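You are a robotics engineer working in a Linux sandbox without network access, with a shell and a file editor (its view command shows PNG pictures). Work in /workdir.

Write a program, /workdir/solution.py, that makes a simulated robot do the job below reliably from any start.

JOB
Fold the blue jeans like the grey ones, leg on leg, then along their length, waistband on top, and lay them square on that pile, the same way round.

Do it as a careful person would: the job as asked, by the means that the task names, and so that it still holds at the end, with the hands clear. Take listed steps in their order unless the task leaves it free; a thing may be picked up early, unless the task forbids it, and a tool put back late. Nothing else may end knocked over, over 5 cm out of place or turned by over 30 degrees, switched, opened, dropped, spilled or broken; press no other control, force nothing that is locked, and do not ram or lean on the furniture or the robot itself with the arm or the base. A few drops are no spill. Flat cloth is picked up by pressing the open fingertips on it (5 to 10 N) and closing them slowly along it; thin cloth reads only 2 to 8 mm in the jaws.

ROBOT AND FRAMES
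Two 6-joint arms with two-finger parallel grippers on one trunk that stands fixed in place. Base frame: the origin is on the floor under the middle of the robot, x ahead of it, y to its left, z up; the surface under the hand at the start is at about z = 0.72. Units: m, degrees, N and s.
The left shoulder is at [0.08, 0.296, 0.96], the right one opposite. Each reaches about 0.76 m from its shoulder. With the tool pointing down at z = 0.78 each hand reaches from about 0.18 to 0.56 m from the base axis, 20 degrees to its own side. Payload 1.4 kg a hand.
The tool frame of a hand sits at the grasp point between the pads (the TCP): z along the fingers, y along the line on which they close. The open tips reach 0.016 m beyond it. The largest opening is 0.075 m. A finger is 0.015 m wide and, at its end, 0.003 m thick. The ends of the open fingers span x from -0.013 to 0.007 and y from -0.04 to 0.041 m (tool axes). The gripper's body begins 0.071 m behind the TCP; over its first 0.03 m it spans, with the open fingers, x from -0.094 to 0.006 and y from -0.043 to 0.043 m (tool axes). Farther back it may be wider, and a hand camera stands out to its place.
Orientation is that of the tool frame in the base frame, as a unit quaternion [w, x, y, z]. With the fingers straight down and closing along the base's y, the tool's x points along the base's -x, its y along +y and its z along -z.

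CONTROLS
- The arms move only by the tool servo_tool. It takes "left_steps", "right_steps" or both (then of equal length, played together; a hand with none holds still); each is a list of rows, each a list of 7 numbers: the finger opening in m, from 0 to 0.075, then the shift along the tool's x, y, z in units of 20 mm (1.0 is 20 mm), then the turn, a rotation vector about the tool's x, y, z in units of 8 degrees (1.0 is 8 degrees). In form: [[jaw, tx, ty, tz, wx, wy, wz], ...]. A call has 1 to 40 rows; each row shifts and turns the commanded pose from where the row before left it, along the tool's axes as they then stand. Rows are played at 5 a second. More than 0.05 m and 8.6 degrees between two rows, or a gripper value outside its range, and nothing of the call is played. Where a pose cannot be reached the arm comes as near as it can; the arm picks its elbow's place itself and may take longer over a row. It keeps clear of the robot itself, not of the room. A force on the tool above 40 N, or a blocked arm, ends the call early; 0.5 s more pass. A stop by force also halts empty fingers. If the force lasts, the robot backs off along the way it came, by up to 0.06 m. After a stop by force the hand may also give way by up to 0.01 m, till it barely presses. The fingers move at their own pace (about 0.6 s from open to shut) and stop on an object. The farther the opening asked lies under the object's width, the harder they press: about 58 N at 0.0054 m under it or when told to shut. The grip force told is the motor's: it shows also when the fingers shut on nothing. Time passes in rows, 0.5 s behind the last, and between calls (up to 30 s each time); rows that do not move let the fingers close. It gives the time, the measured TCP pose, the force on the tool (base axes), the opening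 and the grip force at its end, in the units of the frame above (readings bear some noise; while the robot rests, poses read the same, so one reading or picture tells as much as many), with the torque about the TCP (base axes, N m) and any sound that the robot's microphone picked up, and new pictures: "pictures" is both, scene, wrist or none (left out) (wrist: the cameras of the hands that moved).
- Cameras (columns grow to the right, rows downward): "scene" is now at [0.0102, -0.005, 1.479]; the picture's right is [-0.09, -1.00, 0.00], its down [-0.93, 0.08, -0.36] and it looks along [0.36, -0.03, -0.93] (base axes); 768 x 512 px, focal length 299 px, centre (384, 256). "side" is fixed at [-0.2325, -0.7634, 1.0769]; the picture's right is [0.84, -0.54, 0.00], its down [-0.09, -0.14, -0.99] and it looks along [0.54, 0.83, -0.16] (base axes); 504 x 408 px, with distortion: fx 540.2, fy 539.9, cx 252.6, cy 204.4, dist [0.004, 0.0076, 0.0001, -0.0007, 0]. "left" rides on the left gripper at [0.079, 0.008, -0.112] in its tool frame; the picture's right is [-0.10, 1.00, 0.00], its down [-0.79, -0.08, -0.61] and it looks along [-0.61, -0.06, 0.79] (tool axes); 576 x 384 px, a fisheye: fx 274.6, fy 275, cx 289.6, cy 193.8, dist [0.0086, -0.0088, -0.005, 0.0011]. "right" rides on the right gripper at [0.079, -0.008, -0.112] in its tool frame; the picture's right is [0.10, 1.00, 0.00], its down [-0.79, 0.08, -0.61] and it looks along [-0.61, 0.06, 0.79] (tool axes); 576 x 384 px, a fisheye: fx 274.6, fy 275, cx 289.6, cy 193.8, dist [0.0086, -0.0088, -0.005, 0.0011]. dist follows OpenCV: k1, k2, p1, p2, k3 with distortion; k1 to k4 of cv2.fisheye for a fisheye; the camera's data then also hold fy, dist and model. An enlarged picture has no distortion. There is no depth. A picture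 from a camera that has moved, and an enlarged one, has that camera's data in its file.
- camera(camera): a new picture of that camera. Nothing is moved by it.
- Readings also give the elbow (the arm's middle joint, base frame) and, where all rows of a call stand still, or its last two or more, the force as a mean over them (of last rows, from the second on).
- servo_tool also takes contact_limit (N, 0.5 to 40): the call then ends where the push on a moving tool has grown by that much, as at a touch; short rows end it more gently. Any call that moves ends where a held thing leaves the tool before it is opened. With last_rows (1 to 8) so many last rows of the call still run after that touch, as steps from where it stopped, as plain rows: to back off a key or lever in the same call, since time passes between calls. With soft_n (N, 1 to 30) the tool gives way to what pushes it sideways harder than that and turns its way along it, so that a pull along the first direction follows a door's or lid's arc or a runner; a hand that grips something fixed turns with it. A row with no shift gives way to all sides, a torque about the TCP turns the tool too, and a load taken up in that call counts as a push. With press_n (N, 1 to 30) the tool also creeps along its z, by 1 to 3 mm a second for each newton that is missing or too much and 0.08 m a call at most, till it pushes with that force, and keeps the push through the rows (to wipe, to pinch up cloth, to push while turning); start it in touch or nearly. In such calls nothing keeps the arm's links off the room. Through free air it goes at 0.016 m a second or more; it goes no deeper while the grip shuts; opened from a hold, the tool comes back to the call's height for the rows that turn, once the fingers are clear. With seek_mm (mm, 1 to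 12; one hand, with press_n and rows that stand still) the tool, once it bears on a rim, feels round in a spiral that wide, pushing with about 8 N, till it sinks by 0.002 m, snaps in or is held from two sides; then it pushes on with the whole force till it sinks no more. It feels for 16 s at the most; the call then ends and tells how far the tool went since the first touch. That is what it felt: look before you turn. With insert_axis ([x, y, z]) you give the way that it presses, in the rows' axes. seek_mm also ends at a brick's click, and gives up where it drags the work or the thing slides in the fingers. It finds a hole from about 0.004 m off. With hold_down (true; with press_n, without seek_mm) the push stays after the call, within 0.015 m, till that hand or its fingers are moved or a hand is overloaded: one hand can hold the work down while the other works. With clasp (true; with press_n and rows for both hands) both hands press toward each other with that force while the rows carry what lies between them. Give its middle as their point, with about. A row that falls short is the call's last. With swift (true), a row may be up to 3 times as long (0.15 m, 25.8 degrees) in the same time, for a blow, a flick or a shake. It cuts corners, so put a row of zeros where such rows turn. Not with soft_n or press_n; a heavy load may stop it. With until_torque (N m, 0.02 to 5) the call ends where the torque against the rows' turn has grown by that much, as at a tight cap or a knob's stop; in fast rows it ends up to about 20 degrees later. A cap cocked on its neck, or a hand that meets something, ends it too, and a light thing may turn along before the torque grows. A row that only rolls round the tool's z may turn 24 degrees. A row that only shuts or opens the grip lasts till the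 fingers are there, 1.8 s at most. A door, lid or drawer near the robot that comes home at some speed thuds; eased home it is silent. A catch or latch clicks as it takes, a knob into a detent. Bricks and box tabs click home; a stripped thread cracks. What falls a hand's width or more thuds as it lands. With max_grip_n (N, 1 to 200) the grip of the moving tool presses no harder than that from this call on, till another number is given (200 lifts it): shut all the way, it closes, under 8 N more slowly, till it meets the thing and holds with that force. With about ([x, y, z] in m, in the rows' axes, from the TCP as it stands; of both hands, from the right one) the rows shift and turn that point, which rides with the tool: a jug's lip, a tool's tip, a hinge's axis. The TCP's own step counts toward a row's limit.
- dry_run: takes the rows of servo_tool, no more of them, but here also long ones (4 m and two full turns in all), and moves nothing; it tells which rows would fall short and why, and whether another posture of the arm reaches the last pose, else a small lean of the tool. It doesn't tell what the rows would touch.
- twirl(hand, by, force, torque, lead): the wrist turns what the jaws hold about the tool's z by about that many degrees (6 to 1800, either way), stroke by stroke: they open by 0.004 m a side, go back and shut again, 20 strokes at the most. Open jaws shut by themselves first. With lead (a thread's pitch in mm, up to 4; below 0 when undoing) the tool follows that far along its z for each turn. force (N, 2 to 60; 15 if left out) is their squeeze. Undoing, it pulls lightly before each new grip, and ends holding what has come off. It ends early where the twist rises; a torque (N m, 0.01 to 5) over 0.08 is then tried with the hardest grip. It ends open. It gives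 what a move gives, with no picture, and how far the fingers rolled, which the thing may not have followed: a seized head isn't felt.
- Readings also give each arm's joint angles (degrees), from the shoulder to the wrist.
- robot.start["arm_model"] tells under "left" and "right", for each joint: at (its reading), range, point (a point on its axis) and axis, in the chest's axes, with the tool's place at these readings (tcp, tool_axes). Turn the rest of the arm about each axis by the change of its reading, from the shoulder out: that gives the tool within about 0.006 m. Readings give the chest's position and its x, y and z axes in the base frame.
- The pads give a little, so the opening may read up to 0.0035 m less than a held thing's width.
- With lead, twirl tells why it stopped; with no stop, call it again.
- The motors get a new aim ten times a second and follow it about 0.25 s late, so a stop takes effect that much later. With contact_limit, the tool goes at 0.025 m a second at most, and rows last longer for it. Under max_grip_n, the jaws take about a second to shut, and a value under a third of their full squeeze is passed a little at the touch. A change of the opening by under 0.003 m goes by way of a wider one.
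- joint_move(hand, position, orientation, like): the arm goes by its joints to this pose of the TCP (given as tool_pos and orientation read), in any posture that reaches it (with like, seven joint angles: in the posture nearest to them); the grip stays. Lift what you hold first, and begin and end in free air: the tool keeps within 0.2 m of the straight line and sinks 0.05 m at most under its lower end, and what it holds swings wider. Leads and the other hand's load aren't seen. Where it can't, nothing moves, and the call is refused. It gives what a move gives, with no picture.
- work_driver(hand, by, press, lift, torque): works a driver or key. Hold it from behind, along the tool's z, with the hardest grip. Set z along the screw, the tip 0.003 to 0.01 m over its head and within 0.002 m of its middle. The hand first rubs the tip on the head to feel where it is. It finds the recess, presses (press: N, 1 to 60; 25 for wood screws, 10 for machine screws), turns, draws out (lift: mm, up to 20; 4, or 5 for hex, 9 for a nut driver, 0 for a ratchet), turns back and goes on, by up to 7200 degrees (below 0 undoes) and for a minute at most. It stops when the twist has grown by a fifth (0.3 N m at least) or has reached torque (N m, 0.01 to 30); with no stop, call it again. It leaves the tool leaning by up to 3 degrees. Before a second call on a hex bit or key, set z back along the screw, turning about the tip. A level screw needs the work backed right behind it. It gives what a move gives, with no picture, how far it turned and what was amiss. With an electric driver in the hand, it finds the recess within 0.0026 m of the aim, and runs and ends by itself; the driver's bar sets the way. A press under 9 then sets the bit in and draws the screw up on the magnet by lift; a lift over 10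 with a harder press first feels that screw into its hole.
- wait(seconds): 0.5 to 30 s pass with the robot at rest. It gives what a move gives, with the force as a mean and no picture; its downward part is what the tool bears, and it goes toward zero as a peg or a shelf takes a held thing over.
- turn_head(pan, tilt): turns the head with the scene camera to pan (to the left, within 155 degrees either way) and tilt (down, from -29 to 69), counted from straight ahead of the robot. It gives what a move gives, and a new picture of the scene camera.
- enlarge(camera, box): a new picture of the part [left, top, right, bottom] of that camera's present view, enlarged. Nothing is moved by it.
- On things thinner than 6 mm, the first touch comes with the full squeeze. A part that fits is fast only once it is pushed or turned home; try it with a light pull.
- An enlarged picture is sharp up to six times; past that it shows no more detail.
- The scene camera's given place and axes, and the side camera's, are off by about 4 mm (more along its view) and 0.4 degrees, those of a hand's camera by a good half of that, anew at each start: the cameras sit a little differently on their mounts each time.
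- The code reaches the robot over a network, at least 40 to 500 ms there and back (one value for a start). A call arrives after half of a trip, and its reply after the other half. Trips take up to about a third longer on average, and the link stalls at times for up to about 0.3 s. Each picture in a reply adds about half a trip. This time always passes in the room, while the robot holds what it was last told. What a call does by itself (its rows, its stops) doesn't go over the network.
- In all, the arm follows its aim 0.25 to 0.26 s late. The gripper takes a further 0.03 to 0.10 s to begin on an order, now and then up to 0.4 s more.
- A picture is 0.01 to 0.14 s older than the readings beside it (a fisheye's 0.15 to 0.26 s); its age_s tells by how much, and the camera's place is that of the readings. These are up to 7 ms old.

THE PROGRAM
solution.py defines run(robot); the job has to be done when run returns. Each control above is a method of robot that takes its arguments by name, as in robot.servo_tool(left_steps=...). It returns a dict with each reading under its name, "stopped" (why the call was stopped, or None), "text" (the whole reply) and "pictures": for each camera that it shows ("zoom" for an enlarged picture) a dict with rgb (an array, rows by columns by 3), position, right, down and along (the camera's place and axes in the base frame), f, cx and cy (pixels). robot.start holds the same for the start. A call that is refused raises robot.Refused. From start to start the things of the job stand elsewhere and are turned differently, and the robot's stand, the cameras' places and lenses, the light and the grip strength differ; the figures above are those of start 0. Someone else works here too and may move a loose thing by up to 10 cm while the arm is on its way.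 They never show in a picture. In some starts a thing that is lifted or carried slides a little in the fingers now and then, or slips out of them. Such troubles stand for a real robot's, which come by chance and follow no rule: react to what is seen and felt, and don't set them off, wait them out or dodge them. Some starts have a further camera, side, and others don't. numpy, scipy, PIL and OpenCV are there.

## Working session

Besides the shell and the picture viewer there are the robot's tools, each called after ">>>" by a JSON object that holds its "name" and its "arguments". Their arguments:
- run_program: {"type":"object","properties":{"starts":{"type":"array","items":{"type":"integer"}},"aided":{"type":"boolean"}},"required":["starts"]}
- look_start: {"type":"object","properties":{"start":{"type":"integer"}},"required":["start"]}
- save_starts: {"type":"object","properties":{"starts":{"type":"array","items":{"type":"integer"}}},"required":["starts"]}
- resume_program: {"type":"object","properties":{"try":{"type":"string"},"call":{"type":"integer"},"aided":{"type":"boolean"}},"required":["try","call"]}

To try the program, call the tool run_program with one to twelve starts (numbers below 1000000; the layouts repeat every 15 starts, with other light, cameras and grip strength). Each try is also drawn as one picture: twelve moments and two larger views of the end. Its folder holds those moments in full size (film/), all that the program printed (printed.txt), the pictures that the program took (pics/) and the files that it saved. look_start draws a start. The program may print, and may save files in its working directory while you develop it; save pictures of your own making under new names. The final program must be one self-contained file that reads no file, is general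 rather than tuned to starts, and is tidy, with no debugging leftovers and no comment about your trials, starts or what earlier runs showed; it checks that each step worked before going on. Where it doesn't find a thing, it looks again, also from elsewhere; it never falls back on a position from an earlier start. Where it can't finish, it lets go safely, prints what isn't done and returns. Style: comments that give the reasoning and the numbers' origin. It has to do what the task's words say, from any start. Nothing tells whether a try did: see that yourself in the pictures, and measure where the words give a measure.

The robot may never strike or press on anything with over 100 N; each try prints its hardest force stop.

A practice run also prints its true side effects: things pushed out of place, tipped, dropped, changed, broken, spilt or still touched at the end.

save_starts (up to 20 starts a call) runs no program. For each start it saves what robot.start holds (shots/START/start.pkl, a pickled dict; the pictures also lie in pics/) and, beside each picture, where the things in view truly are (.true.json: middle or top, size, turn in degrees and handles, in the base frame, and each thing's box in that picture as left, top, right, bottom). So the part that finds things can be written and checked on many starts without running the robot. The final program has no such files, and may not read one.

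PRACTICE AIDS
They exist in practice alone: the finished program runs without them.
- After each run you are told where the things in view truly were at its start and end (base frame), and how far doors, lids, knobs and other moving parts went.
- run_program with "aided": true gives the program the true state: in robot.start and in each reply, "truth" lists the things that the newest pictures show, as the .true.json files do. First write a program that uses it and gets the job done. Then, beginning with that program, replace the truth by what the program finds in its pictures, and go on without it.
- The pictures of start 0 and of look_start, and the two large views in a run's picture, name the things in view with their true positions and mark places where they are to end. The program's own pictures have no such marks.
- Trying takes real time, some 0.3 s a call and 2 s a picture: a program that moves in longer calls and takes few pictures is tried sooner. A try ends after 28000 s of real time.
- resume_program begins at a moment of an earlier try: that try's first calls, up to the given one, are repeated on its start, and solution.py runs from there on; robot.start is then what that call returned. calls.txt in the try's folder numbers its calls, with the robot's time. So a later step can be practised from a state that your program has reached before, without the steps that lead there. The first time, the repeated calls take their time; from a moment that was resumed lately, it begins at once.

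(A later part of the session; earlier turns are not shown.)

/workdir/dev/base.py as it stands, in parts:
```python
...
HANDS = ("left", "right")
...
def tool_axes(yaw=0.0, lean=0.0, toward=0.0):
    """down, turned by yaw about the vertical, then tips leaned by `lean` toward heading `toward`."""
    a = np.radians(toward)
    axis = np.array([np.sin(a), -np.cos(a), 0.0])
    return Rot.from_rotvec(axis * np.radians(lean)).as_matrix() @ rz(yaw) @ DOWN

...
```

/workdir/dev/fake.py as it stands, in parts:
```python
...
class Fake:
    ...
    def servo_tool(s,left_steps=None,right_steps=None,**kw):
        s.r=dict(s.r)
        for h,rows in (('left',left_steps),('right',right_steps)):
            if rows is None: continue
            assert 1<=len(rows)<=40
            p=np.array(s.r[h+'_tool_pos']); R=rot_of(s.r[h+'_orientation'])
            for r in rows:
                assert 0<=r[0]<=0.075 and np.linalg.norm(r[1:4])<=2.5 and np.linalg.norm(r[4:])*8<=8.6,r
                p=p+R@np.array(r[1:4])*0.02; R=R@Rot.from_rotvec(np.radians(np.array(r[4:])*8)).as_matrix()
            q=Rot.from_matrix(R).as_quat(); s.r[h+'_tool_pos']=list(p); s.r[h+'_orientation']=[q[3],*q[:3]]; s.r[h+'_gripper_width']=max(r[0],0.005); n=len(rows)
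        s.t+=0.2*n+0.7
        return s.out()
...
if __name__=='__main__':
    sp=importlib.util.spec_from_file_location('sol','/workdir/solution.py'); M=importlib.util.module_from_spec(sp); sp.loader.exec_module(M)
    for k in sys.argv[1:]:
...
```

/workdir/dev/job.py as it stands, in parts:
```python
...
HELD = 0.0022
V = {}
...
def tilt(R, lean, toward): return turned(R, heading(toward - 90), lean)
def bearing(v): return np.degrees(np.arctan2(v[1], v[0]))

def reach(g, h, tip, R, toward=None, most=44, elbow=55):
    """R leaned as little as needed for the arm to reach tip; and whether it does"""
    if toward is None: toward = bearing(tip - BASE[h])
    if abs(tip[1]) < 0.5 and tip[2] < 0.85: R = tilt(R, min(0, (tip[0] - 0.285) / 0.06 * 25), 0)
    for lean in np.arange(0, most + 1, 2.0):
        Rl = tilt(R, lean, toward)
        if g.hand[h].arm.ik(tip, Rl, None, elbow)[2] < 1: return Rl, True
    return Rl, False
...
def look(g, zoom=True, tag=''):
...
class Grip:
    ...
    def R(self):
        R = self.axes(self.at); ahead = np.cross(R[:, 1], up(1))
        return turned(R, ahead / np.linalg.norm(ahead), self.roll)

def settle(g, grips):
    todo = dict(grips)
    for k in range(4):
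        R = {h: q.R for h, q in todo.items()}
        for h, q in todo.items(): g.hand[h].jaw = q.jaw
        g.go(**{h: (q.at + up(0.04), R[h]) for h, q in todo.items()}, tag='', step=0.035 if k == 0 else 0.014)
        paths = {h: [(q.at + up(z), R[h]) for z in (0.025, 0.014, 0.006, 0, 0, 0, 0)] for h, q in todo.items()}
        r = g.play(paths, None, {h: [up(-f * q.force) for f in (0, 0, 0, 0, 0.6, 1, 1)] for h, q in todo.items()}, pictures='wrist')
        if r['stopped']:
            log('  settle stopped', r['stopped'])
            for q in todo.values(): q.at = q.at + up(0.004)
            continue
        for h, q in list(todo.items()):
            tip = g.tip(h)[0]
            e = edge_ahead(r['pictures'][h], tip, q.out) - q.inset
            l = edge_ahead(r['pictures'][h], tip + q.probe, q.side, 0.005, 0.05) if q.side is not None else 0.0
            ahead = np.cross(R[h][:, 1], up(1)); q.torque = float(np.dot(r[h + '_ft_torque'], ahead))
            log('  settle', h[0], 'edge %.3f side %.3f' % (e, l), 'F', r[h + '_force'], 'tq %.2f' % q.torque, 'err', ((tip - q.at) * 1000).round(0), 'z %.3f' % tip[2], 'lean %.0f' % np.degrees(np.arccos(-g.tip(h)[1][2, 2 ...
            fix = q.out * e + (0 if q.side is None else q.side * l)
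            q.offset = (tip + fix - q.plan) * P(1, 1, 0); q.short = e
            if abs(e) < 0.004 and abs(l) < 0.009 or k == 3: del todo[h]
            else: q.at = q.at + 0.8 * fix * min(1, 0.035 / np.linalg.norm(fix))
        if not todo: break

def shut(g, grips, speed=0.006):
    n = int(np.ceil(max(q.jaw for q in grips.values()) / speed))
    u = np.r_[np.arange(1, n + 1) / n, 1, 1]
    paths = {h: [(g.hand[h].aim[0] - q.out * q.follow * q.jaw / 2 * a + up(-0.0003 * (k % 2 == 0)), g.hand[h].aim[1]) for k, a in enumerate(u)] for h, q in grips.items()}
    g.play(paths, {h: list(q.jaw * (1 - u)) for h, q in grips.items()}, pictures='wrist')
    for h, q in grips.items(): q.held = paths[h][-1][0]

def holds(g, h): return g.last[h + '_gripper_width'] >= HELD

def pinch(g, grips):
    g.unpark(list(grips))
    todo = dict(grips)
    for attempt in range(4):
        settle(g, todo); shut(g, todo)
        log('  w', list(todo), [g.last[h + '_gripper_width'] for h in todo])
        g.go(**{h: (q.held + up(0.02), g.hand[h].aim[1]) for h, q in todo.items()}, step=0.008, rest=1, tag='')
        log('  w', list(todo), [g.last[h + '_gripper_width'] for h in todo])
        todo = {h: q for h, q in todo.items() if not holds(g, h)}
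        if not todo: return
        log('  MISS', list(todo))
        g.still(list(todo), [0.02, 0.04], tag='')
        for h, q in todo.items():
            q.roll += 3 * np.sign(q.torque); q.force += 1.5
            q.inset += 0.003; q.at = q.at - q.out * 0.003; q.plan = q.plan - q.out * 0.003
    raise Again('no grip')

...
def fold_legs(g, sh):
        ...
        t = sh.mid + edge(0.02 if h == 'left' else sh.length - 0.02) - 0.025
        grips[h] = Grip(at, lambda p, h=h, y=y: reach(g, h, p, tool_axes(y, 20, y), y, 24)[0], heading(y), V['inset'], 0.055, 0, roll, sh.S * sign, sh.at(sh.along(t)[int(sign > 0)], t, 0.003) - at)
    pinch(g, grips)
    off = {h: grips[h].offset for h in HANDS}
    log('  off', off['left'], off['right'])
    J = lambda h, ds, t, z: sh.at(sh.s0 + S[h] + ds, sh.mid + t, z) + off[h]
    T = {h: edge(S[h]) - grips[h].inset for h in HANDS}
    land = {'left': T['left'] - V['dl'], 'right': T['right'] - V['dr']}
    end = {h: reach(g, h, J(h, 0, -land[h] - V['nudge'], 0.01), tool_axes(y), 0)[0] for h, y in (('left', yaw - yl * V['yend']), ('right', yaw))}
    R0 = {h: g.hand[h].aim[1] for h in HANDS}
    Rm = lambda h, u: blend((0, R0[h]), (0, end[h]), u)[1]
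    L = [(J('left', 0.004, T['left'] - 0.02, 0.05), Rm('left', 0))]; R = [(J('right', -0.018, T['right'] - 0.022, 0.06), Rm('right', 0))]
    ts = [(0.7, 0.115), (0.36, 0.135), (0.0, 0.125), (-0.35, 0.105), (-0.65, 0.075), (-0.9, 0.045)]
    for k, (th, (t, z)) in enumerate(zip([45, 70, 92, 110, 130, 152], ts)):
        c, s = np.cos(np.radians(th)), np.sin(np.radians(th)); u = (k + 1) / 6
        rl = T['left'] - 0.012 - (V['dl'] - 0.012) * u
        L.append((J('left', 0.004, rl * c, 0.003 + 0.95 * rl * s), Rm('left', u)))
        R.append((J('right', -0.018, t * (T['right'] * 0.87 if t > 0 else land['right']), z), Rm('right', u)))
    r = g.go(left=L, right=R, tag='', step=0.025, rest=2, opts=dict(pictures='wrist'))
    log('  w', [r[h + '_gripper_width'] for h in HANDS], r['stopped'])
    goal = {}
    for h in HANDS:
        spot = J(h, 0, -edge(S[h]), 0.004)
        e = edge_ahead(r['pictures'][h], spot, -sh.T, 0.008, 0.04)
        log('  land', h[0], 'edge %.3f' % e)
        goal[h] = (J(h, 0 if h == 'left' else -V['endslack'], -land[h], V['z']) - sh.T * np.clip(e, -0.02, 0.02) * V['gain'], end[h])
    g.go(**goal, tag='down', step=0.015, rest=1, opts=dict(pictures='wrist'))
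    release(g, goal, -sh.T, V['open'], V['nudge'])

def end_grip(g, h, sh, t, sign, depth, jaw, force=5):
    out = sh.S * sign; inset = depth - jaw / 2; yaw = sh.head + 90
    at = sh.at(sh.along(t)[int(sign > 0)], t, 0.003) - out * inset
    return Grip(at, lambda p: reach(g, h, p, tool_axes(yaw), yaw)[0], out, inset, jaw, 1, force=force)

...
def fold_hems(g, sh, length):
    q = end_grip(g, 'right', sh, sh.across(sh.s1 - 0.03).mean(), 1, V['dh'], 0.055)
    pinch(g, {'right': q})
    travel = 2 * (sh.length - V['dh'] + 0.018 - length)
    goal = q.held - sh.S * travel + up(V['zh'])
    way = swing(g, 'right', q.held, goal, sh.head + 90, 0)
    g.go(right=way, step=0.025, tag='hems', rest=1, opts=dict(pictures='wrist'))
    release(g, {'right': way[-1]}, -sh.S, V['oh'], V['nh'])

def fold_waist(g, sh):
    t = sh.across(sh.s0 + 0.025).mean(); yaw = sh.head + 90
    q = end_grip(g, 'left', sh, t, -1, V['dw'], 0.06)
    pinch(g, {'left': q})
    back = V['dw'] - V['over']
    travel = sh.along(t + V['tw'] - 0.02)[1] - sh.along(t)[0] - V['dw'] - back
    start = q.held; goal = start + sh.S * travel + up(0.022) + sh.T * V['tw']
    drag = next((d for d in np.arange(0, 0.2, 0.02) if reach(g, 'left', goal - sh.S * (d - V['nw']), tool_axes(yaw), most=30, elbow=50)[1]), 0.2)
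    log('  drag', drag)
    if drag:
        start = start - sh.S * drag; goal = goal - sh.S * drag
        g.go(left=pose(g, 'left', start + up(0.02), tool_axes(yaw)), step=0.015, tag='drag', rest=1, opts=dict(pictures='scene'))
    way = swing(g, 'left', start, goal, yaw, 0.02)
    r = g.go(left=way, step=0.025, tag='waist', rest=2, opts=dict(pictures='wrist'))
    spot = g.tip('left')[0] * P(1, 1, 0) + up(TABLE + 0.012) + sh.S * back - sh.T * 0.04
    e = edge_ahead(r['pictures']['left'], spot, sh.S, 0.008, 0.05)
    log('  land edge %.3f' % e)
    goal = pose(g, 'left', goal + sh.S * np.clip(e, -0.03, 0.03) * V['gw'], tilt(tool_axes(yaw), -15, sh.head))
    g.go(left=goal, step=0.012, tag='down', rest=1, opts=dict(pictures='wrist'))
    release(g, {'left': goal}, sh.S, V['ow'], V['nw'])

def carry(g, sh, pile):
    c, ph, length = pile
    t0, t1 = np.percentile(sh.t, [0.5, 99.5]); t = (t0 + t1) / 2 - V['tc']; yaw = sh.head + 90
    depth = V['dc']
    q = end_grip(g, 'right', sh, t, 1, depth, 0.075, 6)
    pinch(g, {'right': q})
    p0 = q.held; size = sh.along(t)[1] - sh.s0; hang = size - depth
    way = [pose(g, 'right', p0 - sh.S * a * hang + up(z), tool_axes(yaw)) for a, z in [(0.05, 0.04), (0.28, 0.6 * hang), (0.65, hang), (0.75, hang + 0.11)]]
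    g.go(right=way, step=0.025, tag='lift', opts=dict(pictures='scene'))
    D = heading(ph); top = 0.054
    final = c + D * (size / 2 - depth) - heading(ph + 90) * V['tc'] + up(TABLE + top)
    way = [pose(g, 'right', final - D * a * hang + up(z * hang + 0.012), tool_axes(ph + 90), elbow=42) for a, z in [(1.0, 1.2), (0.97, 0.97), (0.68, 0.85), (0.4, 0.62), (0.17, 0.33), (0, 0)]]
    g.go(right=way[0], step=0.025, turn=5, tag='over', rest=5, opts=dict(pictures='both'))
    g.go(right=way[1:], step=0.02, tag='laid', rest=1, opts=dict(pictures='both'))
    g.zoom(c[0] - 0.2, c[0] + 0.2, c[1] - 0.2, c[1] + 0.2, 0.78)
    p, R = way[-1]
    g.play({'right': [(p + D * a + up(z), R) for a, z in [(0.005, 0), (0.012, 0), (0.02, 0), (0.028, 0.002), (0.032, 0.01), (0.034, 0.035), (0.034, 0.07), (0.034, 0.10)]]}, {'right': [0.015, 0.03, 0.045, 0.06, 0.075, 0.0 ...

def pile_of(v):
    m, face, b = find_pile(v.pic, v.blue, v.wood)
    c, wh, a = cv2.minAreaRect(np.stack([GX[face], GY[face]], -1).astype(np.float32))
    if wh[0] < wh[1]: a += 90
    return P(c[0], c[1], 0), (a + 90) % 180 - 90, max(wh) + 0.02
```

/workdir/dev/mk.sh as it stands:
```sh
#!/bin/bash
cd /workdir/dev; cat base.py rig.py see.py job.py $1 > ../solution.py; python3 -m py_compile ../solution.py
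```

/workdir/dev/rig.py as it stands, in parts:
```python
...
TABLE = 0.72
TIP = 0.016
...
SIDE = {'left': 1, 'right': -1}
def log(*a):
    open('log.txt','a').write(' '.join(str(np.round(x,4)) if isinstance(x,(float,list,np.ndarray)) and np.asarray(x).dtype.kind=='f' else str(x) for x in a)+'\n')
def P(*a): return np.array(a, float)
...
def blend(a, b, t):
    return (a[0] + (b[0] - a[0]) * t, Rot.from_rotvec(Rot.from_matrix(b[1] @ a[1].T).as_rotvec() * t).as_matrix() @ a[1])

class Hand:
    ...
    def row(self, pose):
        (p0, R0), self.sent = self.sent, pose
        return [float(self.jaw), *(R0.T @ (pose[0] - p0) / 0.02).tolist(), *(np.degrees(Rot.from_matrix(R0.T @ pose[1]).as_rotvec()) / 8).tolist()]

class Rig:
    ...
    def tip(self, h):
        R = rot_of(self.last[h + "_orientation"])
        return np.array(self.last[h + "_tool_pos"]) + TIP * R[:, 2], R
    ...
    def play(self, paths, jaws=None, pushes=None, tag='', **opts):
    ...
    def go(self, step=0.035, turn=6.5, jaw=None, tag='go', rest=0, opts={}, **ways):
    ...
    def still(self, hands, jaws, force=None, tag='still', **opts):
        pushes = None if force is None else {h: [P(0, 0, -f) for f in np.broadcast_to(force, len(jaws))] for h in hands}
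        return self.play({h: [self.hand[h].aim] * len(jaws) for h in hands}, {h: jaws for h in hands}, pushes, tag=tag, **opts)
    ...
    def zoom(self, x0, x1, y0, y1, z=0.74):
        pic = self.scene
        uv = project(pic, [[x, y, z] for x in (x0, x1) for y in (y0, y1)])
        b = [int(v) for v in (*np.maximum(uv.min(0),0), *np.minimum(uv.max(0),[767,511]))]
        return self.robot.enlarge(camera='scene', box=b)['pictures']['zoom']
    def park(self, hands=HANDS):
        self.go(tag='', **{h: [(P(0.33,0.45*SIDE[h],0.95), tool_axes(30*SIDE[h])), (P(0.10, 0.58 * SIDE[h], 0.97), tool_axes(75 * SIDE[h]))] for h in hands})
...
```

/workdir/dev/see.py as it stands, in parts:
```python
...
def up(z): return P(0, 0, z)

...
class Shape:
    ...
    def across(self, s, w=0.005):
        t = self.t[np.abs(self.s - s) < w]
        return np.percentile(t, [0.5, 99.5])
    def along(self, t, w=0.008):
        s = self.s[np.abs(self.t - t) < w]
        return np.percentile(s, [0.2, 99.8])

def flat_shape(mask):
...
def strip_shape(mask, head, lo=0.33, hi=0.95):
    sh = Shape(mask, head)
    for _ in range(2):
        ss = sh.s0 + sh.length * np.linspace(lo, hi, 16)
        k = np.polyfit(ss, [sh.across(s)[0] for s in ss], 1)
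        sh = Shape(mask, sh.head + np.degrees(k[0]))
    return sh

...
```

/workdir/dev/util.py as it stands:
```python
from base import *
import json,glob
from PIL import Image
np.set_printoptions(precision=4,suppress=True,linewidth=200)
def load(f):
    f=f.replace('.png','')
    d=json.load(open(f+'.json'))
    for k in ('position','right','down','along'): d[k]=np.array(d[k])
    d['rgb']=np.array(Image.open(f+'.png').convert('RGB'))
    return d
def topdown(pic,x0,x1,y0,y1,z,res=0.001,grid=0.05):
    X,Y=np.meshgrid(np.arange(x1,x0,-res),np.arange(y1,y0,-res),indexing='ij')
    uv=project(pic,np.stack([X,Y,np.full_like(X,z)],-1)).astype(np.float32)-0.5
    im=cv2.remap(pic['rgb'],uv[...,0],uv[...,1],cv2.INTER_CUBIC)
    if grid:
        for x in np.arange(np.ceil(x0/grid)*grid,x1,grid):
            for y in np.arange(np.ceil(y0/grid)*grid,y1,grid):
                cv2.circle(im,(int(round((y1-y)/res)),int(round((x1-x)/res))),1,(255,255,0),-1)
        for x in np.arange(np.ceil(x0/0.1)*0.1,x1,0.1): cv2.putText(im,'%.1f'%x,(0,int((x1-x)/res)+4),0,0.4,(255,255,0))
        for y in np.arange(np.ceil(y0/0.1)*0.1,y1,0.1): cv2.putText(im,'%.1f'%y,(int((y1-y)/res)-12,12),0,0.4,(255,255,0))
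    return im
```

View /workdir/pics/m.png

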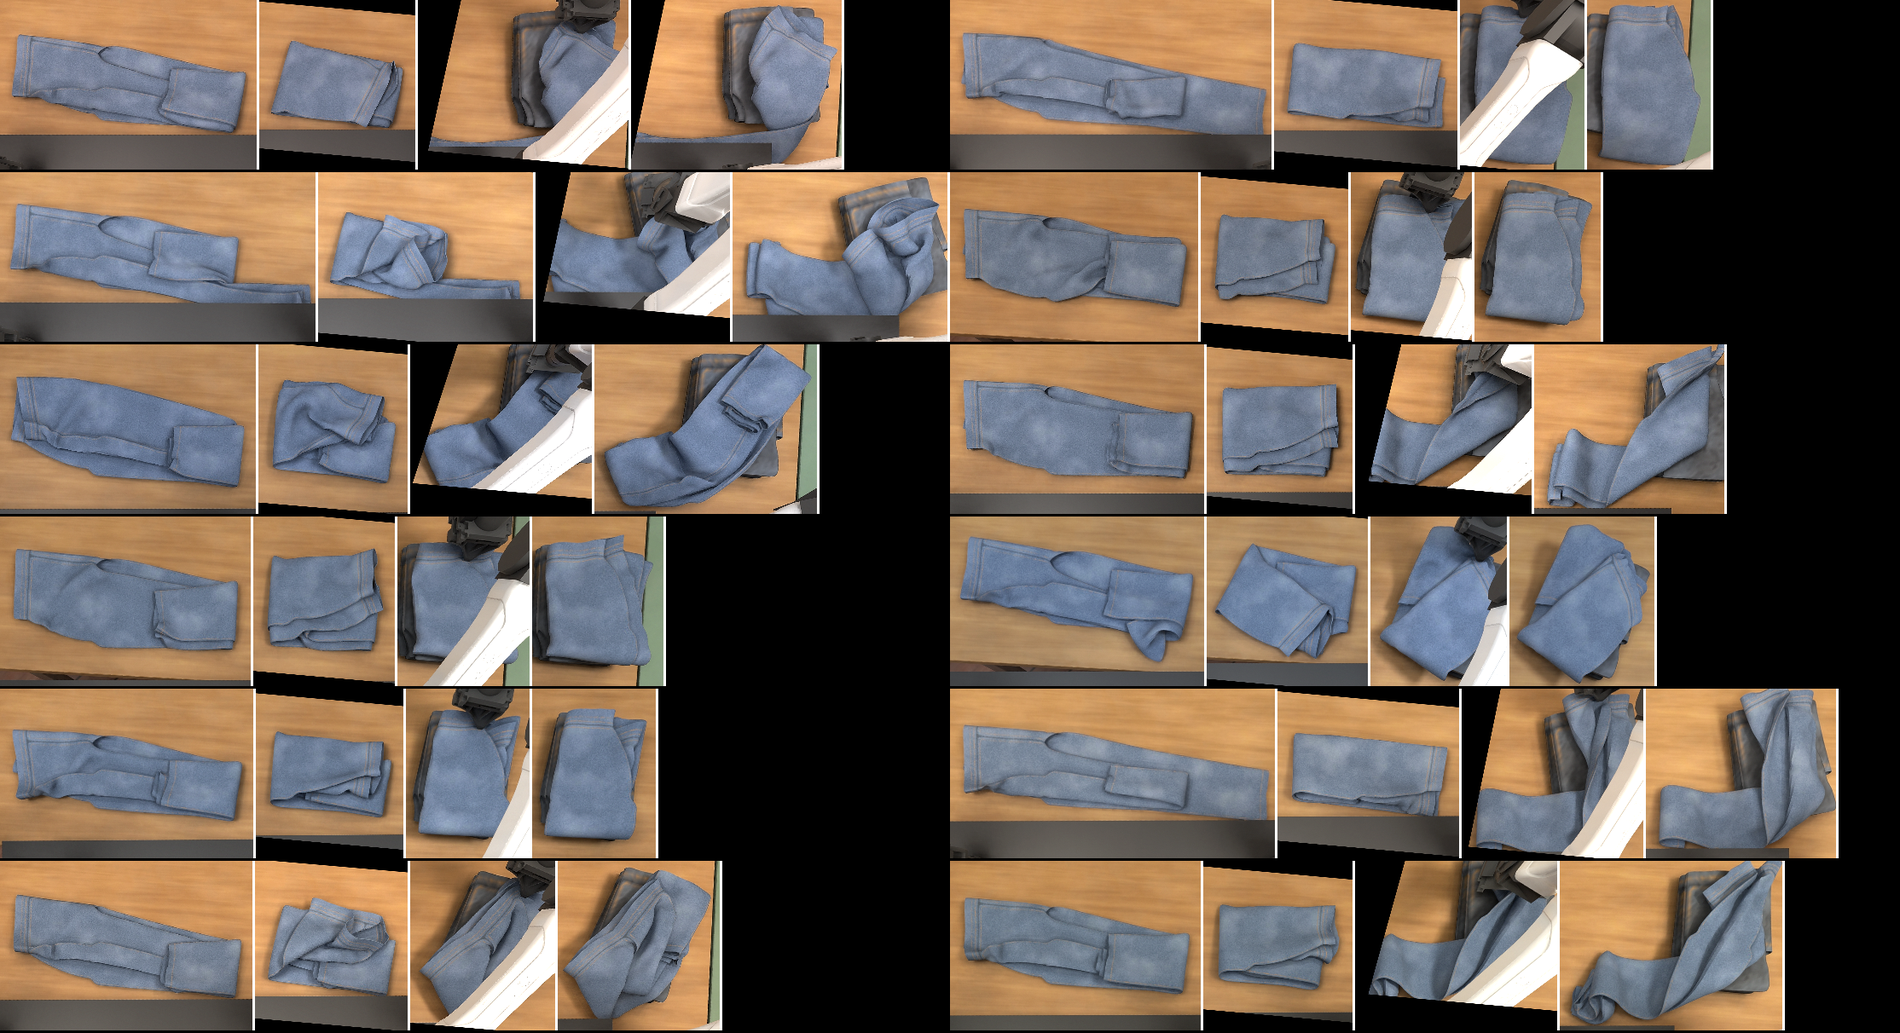

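```bash
cd /workdir/dev; for s in 0 1 2 3 4 5 7 8 9 11 13 14; do echo -n "== $s: "; python3 - $s <<'E'
import sys,re
L=open(f'/workdir/runs/020_start{sys.argv[1]}/log.txt').read().split('\n'); out=[];last=''
for l in L:
    if re.match(r'(legs|hems 0|waist 0|carry)',l): out.append('| '+l.split()[0])
    m=re.match(r'  settle (.) edge (\S+) side \S+ F \[\s*\S+\s+\S+\s+(\S+?)\s*\] tq (\S+).* z (\S+)',l)
    if m: last='(F%s tq%s z%s)'%(m[3],m[4],m[5][2:])
    m=re.match(r"  w \[.*?\] \[(.*)\]",l)
    if m and len(out)>1 or m and out==[]:
        out.append(last+'%.1f'%(1000*float(m[1].split()[0]))); last=''
print(' '.join(out[1:]))
E
done; cat ../runs/020_start9/calls.txt | cut -c1-90 | tail -22; ls ../runs/020_start9/pics | grep png | tr '\n' ' '
```

```text
== 0: | hems (F11.2 tq0.23 z727)2.7 2.7 | waist (F9.3 tq-0.31 z722)11.0 11.1 | carry (F18.4 tq0.52 z731)7.3 6.8
== 1: | hems (F9.3 tq0.19 z725)3.1 2.1 (F7.9 tq0.09 z723)4.2 2.2 | waist (F10. tq-0.26 z724)10.8 10.8 | carry (F15. tq0.39 z727)8.5 8.2
== 2: | hems (F10.2 tq0.28 z723)4.1 4.1 | waist (F9.3 tq-0.20 z725)3.0 3.0 | carry (F14.6 tq0.36 z729)9.9 9.7
== 3: | hems (F10.1 tq0.14 z723)5.6 1.3 (F10.8 tq0.08 z721)5.5 5.0 | waist (F9.6 tq-0.24 z722)4.9 4.9 | carry (F12.8 tq0.33 z730)9.2 8.9
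== 4: | hems (F10.8 tq0.20 z723)8.3 8.2 | waist (F10.4 tq-0.29 z725)3.4 3.2 | carry (F14.6 tq0.45 z732)8.9 8.1
== 5: | hems (F14.8 tq0.12 z729)2.7 2.4 | waist (F7.5 tq-0.23 z721)11.2 10.7 | carry (F14.7 tq0.46 z726)9.4 8.4
== 7: | hems (F12.3 tq0.27 z727)8.1 8.0 | waist (F12.7 tq-0.27 z725)3.8 3.7 | carry (F16.8 tq0.48 z728)1.9 2.0 (F15.1 tq0.43 z726)7.2 5.3
== 8: | hems (F9.4 tq0.19 z725)6.1 3.4 | waist (F7.4 tq-0.23 z721)2.8 2.8 | carry (F13.6 tq0.37 z733)10.2 9.5
== 9: | hems (F10. tq0.16 z722)4.5 3.4 | waist (F9.4 tq-0.27 z724)2.9 3.0 | carry (F16.9 tq0.41 z731)5.6 5.6
== 11: | hems (F8.4 tq0.17 z722)6.4 2.3 | waist (F10.1 tq-0.30 z724)6.2 3.3 | carry (F18. tq0.58 z733)11.3 10.9
== 13: | hems (F5. tq0.06 z720)1.9 1.9 (F5.9 tq0.05 z719)6.4 3.2 | waist (F13.6 tq-0.32 z726)6.9 2.1 (F13.6 tq-0.30 z725)7.3 4.6 | carry (F12.2 tq0.22 z724)12.1 11.6
== 14: | hems (F11.2 tq0.22 z724)4.0 4.0 | waist (F9.7 tq-0.30 z725)6.9 1.8 (F11.1 tq-0.24 z723)7.4 5.2 | carry (F16.9 tq0.50 z731)6.3 4.8
31 86.0 s servo_tool
32 89.2 s servo_tool
33 90.8 s servo_tool
34 97.8 s servo_tool
35 99.2 s servo_tool
36 102.1 s servo_tool
37 108.4 s servo_tool
38 108.6 s camera
39 108.9 s enlarge
40 111.3 s servo_tool
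41 114.1 s servo_tool
42 116.2 s servo_tool
43 120.0 s servo_tool
44 121.7 s servo_tool
45 125.8 s servo_tool
46 132.9 s servo_tool
47 138.4 s servo_tool
48 138.8 s enlarge
49 141.3 s servo_tool
50 147.7 s servo_tool
51 147.9 s camera
52 148.2 s enlarge
000_left.png 000_right.png 000_scene.png 000_side.png 001_scene.png 003_scene.png 007_left.png 007_right.png 009_left.png 009_right.png 011_left.png 011_right.png 014_left.png 014_right.png 016_left.png 016_right.png 017_left.png 017_right.png 020_scene.png 021_zoom.png 024_right.png 027_right.png 028_right.png 031_right.png 033_right.png 037_scene.png 038_zoom.png 041_left.png 043_left.png 045_left.png 047_left.png 048_left.png 051_scene.png 052_zoom.png 055_right.png 057_right.png 059_scene.png 060_right.png 060_scene.png 061_right.png 061_scene.png 062_zoom.png 066_scene.png 067_zoom.png 
```

```bash
cd /workdir/dev; cat > wr.py <<'E'
# wr.py cols run start:stage:hand:idx ... : crops of wrist pictures; stage = number of zooms before it
import sys,glob,os
from PIL import Image,ImageDraw
cols=int(sys.argv[1]); R=sys.argv[2]; ims=[]
for a in sys.argv[3:]:
    s,st,h,ix=a.split(':'); fs=sorted(glob.glob(f'/workdir/runs/{R}_start{s}/pics/*.png')); n=0; L=[]
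    for f in fs:
        if f.endswith('zoom.png'): n+=1
        elif n==int(st) and f.endswith({'l':'left.png','r':'right.png'}[h]) and '/000_' not in f: L.append(f)
    for i in ix.split(','):
        im=Image.open(L[int(i)]).convert('RGB').crop((110,20,470,280)).point(lambda v:min(255,int(v*1.35))); ImageDraw.Draw(im).text((4,4),f'{s} st{st} {i}',fill='yellow'); ims.append(im)
W=Image.new('RGB',(360*cols,260*((len(ims)+cols-1)//cols)))
for k,i in enumerate(ims): W.paste(i,(k%cols*360,k//cols*260))
W.save('/workdir/pics/m.png')
E
python3 wr.py 4 020 7:1:r:-4,-3 4:1:r:-4,-3 13:1:r:-4,-3 3:1:r:-4,-3 9:3:r:-4,-3 3:3:r:-4,-3 14:3:r:-4,-3 4:3:r:-4,-3
```

```text
(no output)
```

View /workdir/pics/m.png

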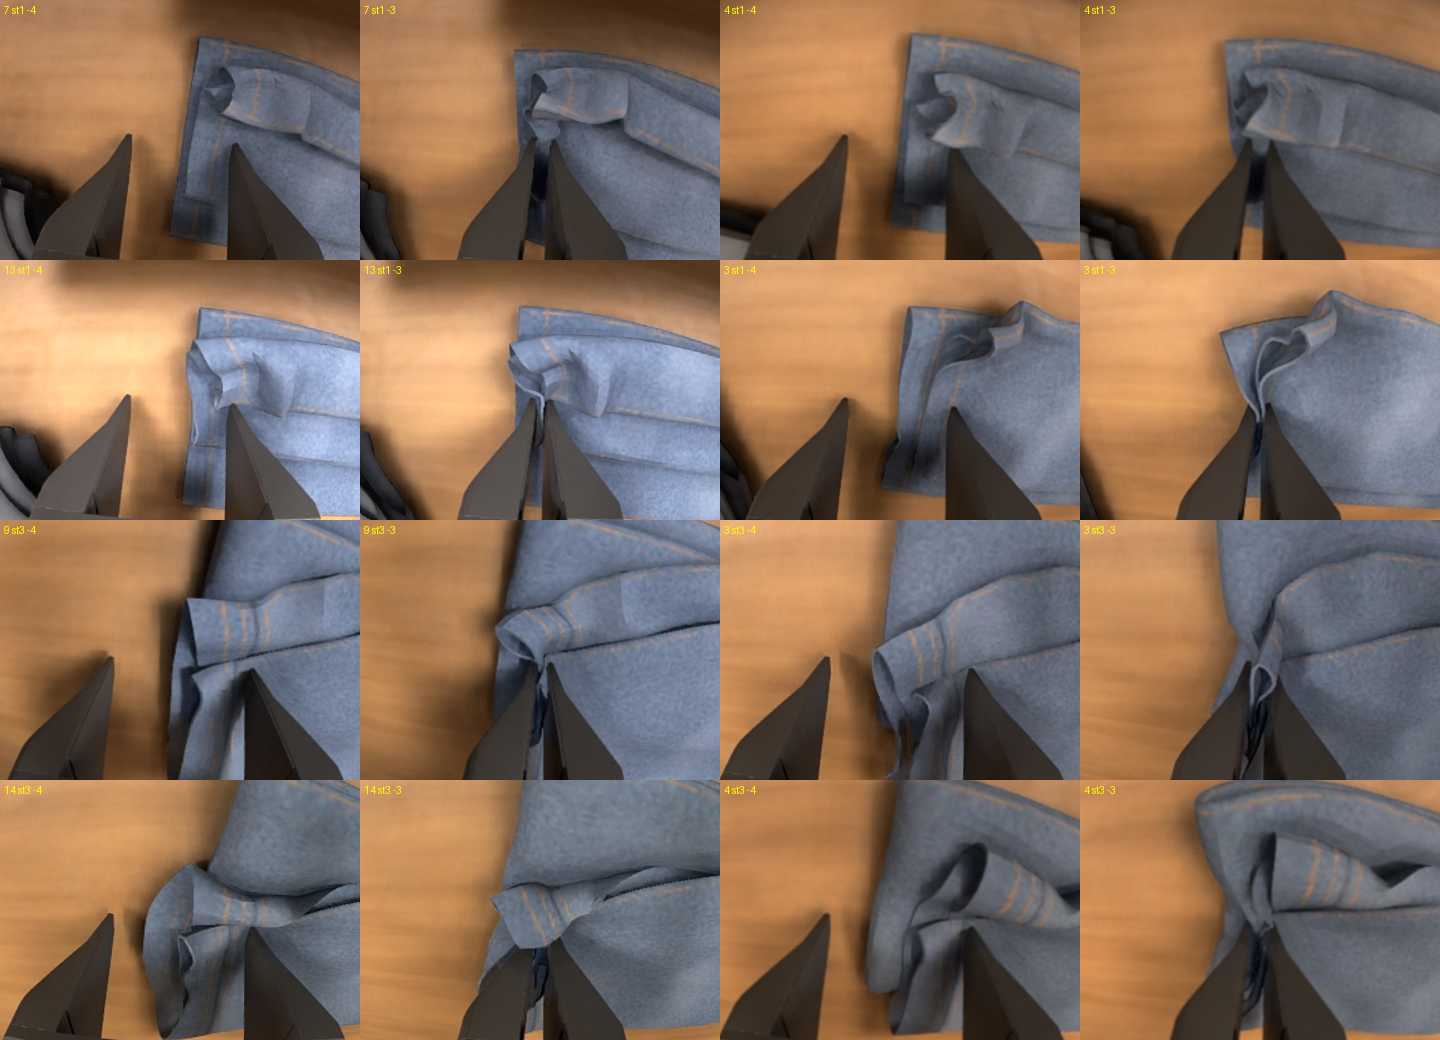

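```bash
cd /workdir/dev; cat > exp14.py <<'E'
def run(robot):
    import re
    g=Rig(robot); g.park(['left']); g.go(right=(P(0.35,-0.3,0.85),tool_axes()),tag='')
    hand=g.hand['right']; s0=hand.sent
    for yaw in (0,60,90,110):
        for roll in (0,30):
            out=[]
            for pitch in (15,0,-10,-20):
                hand.sent=s0; R=tilt(tilt(tool_axes(yaw),roll,90),pitch,0); xs=np.arange(0.33,0.16,-0.005)
                rows=[hand.row((P(x,-0.3,0.73)-TIP*R[:,2],R)) for x in xs]
                t=robot.dry_run(right_steps=rows)['text']; m=re.search(r'\(row (\d+): ([^;]*)',t)
                out.append('%d: %.3f %s'%(pitch,xs[int(m[1])-1],m[2][-12:]) if m else '%d: all'%pitch)
            log(yaw,roll,' | '.join(out))
E
./mk.sh exp14.py; python3 fake.py 0
```

```text
start 0 time 6 calls 34
```

>>> {"name": "run_program", "arguments": {"starts": [0], "aided": true}}

```text
start 0: the program ran to its end; ended at 8 s after 34 calls; force stops 0; side effects: none; picture: runs/021_start0/film.png
truly, at the start (base frame, m): blue jeans middle [0.417, 0.023, 0.724]
truly, at the end (base frame, m): blue jeans middle [0.417, 0.023, 0.724]; folded grey jeans middle [0.358, -0.507, 0.76], turned -88.0 degrees; folded grey jeans middle [0.366, -0.505, 0.733], turned -91.0 degrees
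```

```bash
cd /workdir; cut -c1-260 runs/021_start0/log.txt
```

```text
0 0 15: 0.295 robot's body | 0: 0.250 robot's body | -10: 0.175 robot's body | -20: all
0 30 15: 0.290 robot's body | 0: 0.260 robot's body | -10: 0.235 robot's body | -20: 0.210 robot's body
60 0 15: 0.245 robot's body | 0: 0.215 robot's body | -10: 0.205 robot's body | -20: 0.190 robot's body
60 30 15: 0.235 robot's body | 0: 0.215 robot's body | -10: 0.200 robot's body | -20: 0.185 robot's body
90 0 15: 0.240 robot's body | 0: 0.225 robot's body | -10: 0.210 robot's body | -20: 0.195 robot's body
90 30 15: 0.250 robot's body | 0: 0.225 robot's body | -10: 0.210 robot's body | -20: 0.200 robot's body
110 0 15: 0.255 robot's body | 0: 0.250 robot's body | -10: 0.235 robot's body | -20: 0.220 robot's body
110 30 15: 0.330 he shoulder) | 0: 0.330 he shoulder) | -10: 0.330 he shoulder) | -20: 0.325 he shoulder)
```

```bash
cd /workdir/dev; python3 - <<'E'
s=open('job.py').read()
s=s.replace("R = tilt(R, min(0, (tip[0] - 0.285) / 0.06 * 25), 0)","R = tilt(R, np.clip((tip[0] - (0.27 if abs(R[1, 1]) > 0.6 else 0.245)) / 0.002, -25, 0), 0)")
s=s.replace("""    paths = {h: [(g.hand[h].aim[0] - q.out * q.follow * q.jaw / 2 * a + up(-0.0003 * (k % 2 == 0)), g.hand[h].aim[1]) for k, a in enumerate(u)] for h, q in grips.items()}
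    g.play(paths, {h: list(q.jaw * (1 - u)) for h, q in grips.items()}, pictures='wrist')""",
"""    def step(h, q, a):
        y = g.hand[h].aim[1][:, 1]; y = y * np.sign(y @ q.out)
        return -y * q.follow * q.jaw / 2 * a * P(1, 1, -1)
    paths = {h: [(g.hand[h].aim[0] + step(h, q, a) + up(-0.0003 * (k % 2 == 0)), g.hand[h].aim[1]) for k, a in enumerate(u)] for h, q in grips.items()}
    g.play(paths, {h: list(q.jaw + (V['to'] - q.jaw) * u) for h, q in grips.items()}, pictures='wrist')""")
s=s.replace("return g.last[h + '_gripper_width'] >= HELD","return g.last[h + '_gripper_width'] >= HELD and g.last[h + '_grip_force'] > 3")
s=s.replace("log('  w', list(todo), [g.last[h + '_gripper_width'] for h in todo])","log('  w', list(todo), [g.last[h + '_gripper_width'] for h in todo], [g.last[h + '_grip_force'] for h in todo])")
s=s.replace("""    end = {h: reach(g, h, J(h, 0, -land[h] - V['nudge'], 0.01), tool_axes(y), 0)[0] for h, y in (('left', yaw - yl * V['yend']), ('right', yaw))}""",
"""    end = {h: reach(g, h, J(h, 0, -land[h] - V['nudge'], 0.01), tilt(tool_axes(y, V['lm'], -90 * SIDE[h]), V['pitch'], 0), 0)[0] for h, y in (('left', yaw - V['YL']), ('right', yaw + V['YR']))}""")
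s=s.replace("Rm = lambda h, u: blend((0, R0[h]), (0, end[h]), u)[1]","Rm = lambda h, u: blend((0, R0[h]), (0, end[h]), min(1, u * (1.5 if V['YR'] else 1)))[1]")
s=s.replace("""    goal = {}
    for h in HANDS:
        spot""","""    g.zoom(0.15, 0.65, sh.at(sh.s1, 0)[1] - 0.1, sh.at(sh.s0, 0)[1] + 0.1)
    goal = {}
    for h in HANDS:
        spot""")
s=s.replace("V['endslack'], -land[h], V['z'])","V['endslack'], -land[h] + (V['z'] - 0.012) * 0.25, V['z'])")
s=s.replace("""def end_grip(g, h, sh, t, sign, depth, jaw, force=5):
    out = sh.S * sign; inset = depth - jaw / 2; yaw = sh.head + 90
    at = sh.at(sh.along(t)[int(sign > 0)], t, 0.003) - out * inset
    return Grip(at, lambda p: reach(g, h, p, tool_axes(yaw), yaw)[0], out, inset, jaw, 1, force=force)""",
"""def end_grip(g, h, sh, t, sign, depth, jaw, roll, force=5):
    out = sh.S * sign; inset = depth - jaw / 2 * np.cos(np.radians(roll)); yaw = sh.head + 90
    at = sh.at(sh.along(t)[int(sign > 0)], t, jaw / 2 * np.sin(np.radians(roll))) - out * inset
    return Grip(at, lambda p: reach(g, h, p, tool_axes(yaw, roll, bearing(-out)), yaw)[0], out, inset, jaw, 1, force=force)""")
s=s.replace("1, V['dh'], 0.055)","1, V['dh'], 0.055, V['rh'])").replace("-1, V['dw'], 0.06)","-1, V['dw'], 0.06, V['rw'])").replace("depth, 0.075, 6)","depth, 0.075, V['rc'], 6)")
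s=s.replace("""            tip = g.tip(h)[0]
            e = edge_ahead""","""            tip = g.tip(h)[0]; tip[2] -= q.plan[2] - TABLE - 0.003
            e = edge_ahead""")
open('job.py','w').write(s)
E
cat > exp16.py <<'E'
KEY={299.4:0,389.9:1,339.0:3,286.1:4,315.2:5,391.1:6,321.4:7,393.7:8,315.8:9,352.1:10,369.4:11,383.8:12,311.7:13,368.5:14}
def run(robot):
    import warnings; warnings.simplefilter('ignore')
    g=Rig(robot)
    k=KEY.get(round(robot.start['pictures']['scene']['f'],1),2)
    V.update(sl=0.085,inset=0.010,dl=0.015,dr=0.015,endslack=0.008,z=0.012,nudge=0.0,open=0.04,gain=0,to=0.003,YL=90,YR=90,lm=0,pitch=0,
             dh=0.03,zh=0.012,oh=0.03,nh=0.03,rh=15)
    V.update({0:dict(to=0),1:dict(lm=30,rh=25),3:dict(lm=30,sl=0.04,rh=10),4:dict(YL=60,YR=60),5:dict(YL=0,YR=0,rh=25),6:dict(YL=0,YR=0,z=0.07,rh=35),9:dict(sl=0.06,rh=20),10:dict(YL=0,to=0.0045),11:dict(YL=0,YR=0,pitch=30,rh=20),12:dict(lm=30,sl=0.04,z=0.04,rh=35),13:dict(YL=45,YR=45,lm=20,rh=10),14:dict(YL=0,YR=0,nudge=0.035,open=0.02,dl=0.03,dr=0.03)}.get(k,{}))
    robot.turn_head(pan=-5,tilt=60)
    v=look(g,False,'flat'); sh=flat_shape(v.blue); pile=pile_of(v); log('pile',*pile)
    try:
        log('legs'); fold_legs(g,sh)
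        v=look(g,tag='legs'); sh=strip_shape(v.blue,sh.head)
        log('hems',round(sh.length,3),round(sh.head,1),[np.ptp(sh.across(sh.s0+s)) for s in (0.03,0.1,0.2,0.3,0.45,0.68)]); fold_hems(g,sh,0.54)
    except Again as e: log('GAVE UP',e); g.still(HANDS,[0.05]*3)
    look(g,tag='end')
E
./mk.sh exp16.py; rm -f log.txt; time python3 fake.py 0 1 11 12 2>&1 | tail -5; grep -c . log.txt; grep -E "ik miss|drag|GAVE" log.txt | head -20
```

```text
start 0 time 102 calls 52
start 1 time 102 calls 52
start 11 time 103 calls 52
start 12 time 102 calls 52
298
   !! ik miss right [ 0.7929 -0.3655  0.723 ] 0.0053 [ -5.  87.  42. -16.  88.  -7.]
   !! ik miss right [ 0.8105 -0.3769  0.753 ] 0.0112 [ -7.  85.  42. -19.  84.  -7.]
   !! ik miss right [ 0.8164 -0.3806  0.737 ] 0.017 [ -7.  87.  42. -21.  84.  -6.]
   !! ik miss right [ 0.8269 -0.3844  0.743 ] 0.0246 [ -7.  86.  42. -20.  84.  -7.]
   !! ik miss right [ 0.8403 -0.3884  0.763 ] 0.0319 [ -8.  85.  42. -22.  83.  -7.]
   !! ik miss right [ 0.8403 -0.3884  0.737 ] 0.0383 [ -8.  88.  42. -23.  82.  -6.]
   !! ik miss right [ 0.8473 -0.3888  0.733 ] 0.0458 [ -8.  88.  42. -24.  82.  -5.]
   !! ik miss right [ 0.8613 -0.3896  0.753 ] 0.0537 [ -8.  86.  42. -23.  82.  -4.]
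   !! ik miss right [ 0.8683 -0.39    0.748 ] 0.0613 [ -8.  86.  42. -24.  82.  -4.]
   !! ik miss right [ 0.8683 -0.39    0.729 ] 0.0665 [ -8.  88.  42. -24.  80.  -3.]
   !! ik miss right [ 0.8753 -0.3904  0.733 ] 0.0715 [ -8.  87.  42. -24.  83.  -5.]
   !! ik miss right [ 0.8892 -0.3911  0.753 ] 0.0797 [ -7.  86.  42. -24.  84.  -6.]
   !! ik miss right [ 0.8962 -0.3915  0.748 ] 0.0876 [ -7.  86.  42. -24.  85.  -7.]
   !! ik miss right [ 0.8962 -0.3915  0.723 ] 0.0942 [ -7.  88.  42. -24.  85.  -8.]
GAVE UP no grip
   !! ik miss right [ 0.7955 -0.3623  0.729 ] 0.0064 [ -4.  87.  42. -16.  93.   3.]
   !! ik miss right [ 0.8129 -0.374   0.753 ] 0.0124 [ -5.  86.  42. -20.  95.   2.]
   !! ik miss left [0.7997 0.3787 0.748 ] 0.007 [ -7.  85.  42. -15.  88.   8.]
   !! ik miss right [ 0.8188 -0.3779  0.737 ] 0.0187 [ -5.  88.  42. -23.  95.   0.]
   !! ik miss left [0.8108 0.3784 0.743 ] 0.0128 [ -8.  87.  42. -22.  86.  11.]
real	0m19.906s
user	0m19.836s
sys	0m0.261s
```

```bash
cd /workdir/dev; sed -i "s/s.r\[h+'_gripper_width'\]=max(r\[0\],0.005);/s.r[h+'_gripper_width']=max(r[0],0.005); s.r[h+'_grip_force']=20;/" fake.py; sed -i "s/M=importlib.util.module_from_spec(sp); sp.loader.exec_module(M)/M=importlib.util.module_from_spec(sp); sp.loader.exec_module(M); real=M.edge_ahead; M.edge_ahead=lambda *a,**k: real(*a,**k)*0+0.006/" fake.py; rm -f log.txt; time python3 fake.py 0 1 11 12 2>&1 | tail -5; grep -E "ik miss|drag|GAVE" log.txt | grep -v "0.4[0-9]* 0.[3-6]" | head
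```

```text
start 0 time 76 calls 32
start 1 time 76 calls 32
start 11 time 73 calls 32
start 12 time 74 calls 31
   !! ik miss right [0.441  0.4246 0.8536] 0.0484 [ 61.  85.  42. -34.  98.  67.]
   !! ik miss right [0.437  0.3922 0.8712] 0.0194 [ 58.  79.  42. -22.  90.  66.]
   !! ik miss right [0.448  0.5584 0.7336] 0.1896 [ 66.  92.  42. -36. 102.  73.]
   !! ik miss right [0.5066 0.3286 0.8538] 0.0102 [ 51.  78.  42. -16.  86.  59.]
   !! ik miss right [0.5076 0.3453 0.864 ] 0.017 [ 52.  80.  42. -22.  89.  60.]
   !! ik miss right [0.5087 0.3619 0.8742] 0.0297 [ 54.  82.  42. -32.  95.  61.]
   !! ik miss right [0.5101 0.3841 0.8734] 0.0422 [ 56.  78.  42. -20. 100.  62.]
   !! ik miss right [0.5115 0.4063 0.8725] 0.0614 [ 57.  78.  42. -20. 102.  63.]
   !! ik miss right [0.5129 0.4285 0.8716] 0.0809 [ 58.  78.  42. -20. 102.  64.]
   !! ik miss right [0.5141 0.4479 0.8595] 0.0992 [ 59.  79.  42. -20. 102.  65.]
real	0m11.574s
user	0m11.564s
sys	0m0.260s
```

>>> {"name": "run_program", "arguments": {"starts": [0,1,3,4,5,6,9,10,11,12,13,14], "aided": true}}

```text
start 0: the program ran to its end; ended at 77 s after 34 calls; force stops 0; side effects: none; picture: runs/022_start0/film.png
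truly, at the start (base frame, m): blue jeans middle [0.417, 0.023, 0.724]
truly, at the end (base frame, m): blue jeans middle [0.294, 0.087, 0.732]; folded grey jeans middle [0.358, -0.507, 0.76], turned -88.0 degrees; folded grey jeans middle [0.366, -0.505, 0.733], turned -91.0 degrees; gold baseball topper middle [0.191, -0.952, 0.763], turned 45.0 degrees

start 1: the program ran to its end; ended at 93 s after 39 calls; force stops 0; side effects: none; picture: runs/022_start1/film.png
truly, at the start (base frame, m): blue jeans middle [0.417, 0.023, 0.724]
truly, at the end (base frame, m): blue jeans middle [0.297, 0.08, 0.73]; folded grey jeans middle [0.349, -0.503, 0.76], turned -76.0 degrees; folded grey jeans middle [0.357, -0.5, 0.733], turned -79.0 degrees; gold baseball topper middle [0.191, -0.952, 0.763], turned 45.0 degrees

start 3: the program ran to its end; ended at 63 s after 25 calls; force stops 0; side effects: none; picture: runs/022_start3/film.png
truly, at the start (base frame, m): blue jeans middle [0.487, 0.023, 0.724]
truly, at the end (base frame, m): blue jeans middle [0.37, 0.088, 0.732]; folded grey jeans middle [0.408, -0.523, 0.76], turned -92.0 degrees; folded grey jeans middle [0.416, -0.522, 0.733], turned -95.0 degrees

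start 4: the program ran to its end; ended at 81 s after 37 calls; force stops 1, the hardest at 40 N; side effects: none; picture: runs/022_start4/film.png
truly, at the start (base frame, m): blue jeans middle [0.452, 0.129, 0.724]; folded grey jeans middle [0.423, -0.393, 0.76], turned -100.0 degrees; folded grey jeans middle [0.432, -0.394, 0.733], turned -102.0 degrees
truly, at the end (base frame, m): blue jeans middle [0.329, 0.187, 0.732]; gold baseball topper middle [0.226, -0.846, 0.763], turned 45.0 degrees; gold acorn nut middle [0.322, -0.842, 0.74], turned 45.0 degrees; folded grey jeans middle [0.423, -0.393, 0.76], turned -100.0 degrees

start 5: the program ran to its end; ended at 84 s after 43 calls; force stops 3, the hardest at 40 N; side effects: none; picture: runs/022_start5/film.png
truly, at the start (base frame, m): blue jeans middle [0.417, -0.048, 0.724]
truly, at the end (base frame, m): blue jeans middle [0.29, 0.0, 0.731]; folded grey jeans middle [0.376, -0.574, 0.76], turned -112.0 degrees; folded grey jeans middle [0.383, -0.576, 0.733], turned -115.0 degrees

start 6: the program ran to its end; ended at 115 s after 55 calls; force stops 3, the hardest at 40 N; side effects: none; picture: runs/022_start6/film.png
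truly, at the start (base frame, m): blue jeans middle [0.452, -0.012, 0.724]; folded grey jeans middle [0.413, -0.549, 0.76], turned -87.0 degrees; folded grey jeans middle [0.421, -0.548, 0.733], turned -89.0 degrees
truly, at the end (base frame, m): blue jeans middle [0.319, 0.034, 0.732]; folded grey jeans middle [0.413, -0.549, 0.76], turned -87.0 degrees; folded grey jeans middle [0.421, -0.548, 0.733], turned -89.0 degrees

start 9: the program ran to its end; ended at 150 s after 68 calls; force stops 0; side effects: none; picture: runs/022_start9/film.png
truly, at the start (base frame, m): blue jeans middle [0.452, -0.012, 0.724]
truly, at the end (base frame, m): blue jeans middle [0.393, 0.026, 0.729]; folded grey jeans middle [0.381, -0.554, 0.76], turned -91.0 degrees; folded grey jeans middle [0.389, -0.553, 0.733], turned -94.0 degrees

start 10: the program ran to its end; ended at 115 s after 52 calls; force stops 0; side effects: none; picture: runs/022_start10/film.png
truly, at the start (base frame, m): blue jeans middle [0.417, 0.023, 0.724]
truly, at the end (base frame, m): blue jeans middle [0.294, 0.078, 0.732]; folded grey jeans middle [0.405, -0.507, 0.76], turned -107.0 degrees; folded grey jeans middle [0.413, -0.508, 0.733], turned -110.0 degrees; gold baseball topper middle [0.191, -0.952, 0.763], turned 45.0 degrees

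start 11: the program ran to its end; ended at 93 s after 46 calls; force stops 0; side effects: none; picture: runs/022_start11/film.png
truly, at the start (base frame, m): blue jeans middle [0.487, 0.023, 0.724]
truly, at the end (base frame, m): blue jeans middle [0.362, 0.081, 0.734]; folded grey jeans middle [0.468, -0.465, 0.76], turned -111.0 degrees

start 12: the program ran to its end; ended at 104 s after 50 calls; force stops 2, the hardest at 40 N; side effects: none; picture: runs/022_start12/film.png
truly, at the start (base frame, m): blue jeans middle [0.417, 0.023, 0.724]
truly, at the end (base frame, m): blue jeans middle [0.294, 0.033, 0.727]; folded grey jeans middle [0.395, -0.493, 0.76], turned -94.0 degrees; folded grey jeans middle [0.402, -0.492, 0.733], turned -97.0 degrees; gold baseball topper middle [0.191, -0.952, 0.763], turned 45.0 degrees

start 13: the program ran to its end; ended at 82 s after 31 calls; force stops 0; side effects: none; picture: runs/022_start13/film.png
truly, at the start (base frame, m): blue jeans middle [0.417, 0.023, 0.724]; folded grey jeans middle [0.382, -0.49, 0.76], turned -81.0 degrees; folded grey jeans middle [0.39, -0.488, 0.733], turned -83.0 degrees
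truly, at the end (base frame, m): blue jeans middle [0.284, 0.079, 0.729]; folded grey jeans middle [0.382, -0.49, 0.76], turned -81.0 degrees; folded grey jeans middle [0.39, -0.488, 0.733], turned -83.0 degrees

start 14: the program ran to its end; ended at 92 s after 34 calls; force stops 0; side effects: none; picture: runs/022_start14/film.png
truly, at the start (base frame, m): blue jeans middle [0.452, -0.083, 0.724]
truly, at the end (base frame, m): blue jeans middle [0.332, -0.027, 0.732]; folded grey jeans middle [0.394, -0.619, 0.76], turned -93.0 degrees; folded grey jeans middle [0.402, -0.618, 0.733], turned -95.0 degrees
```

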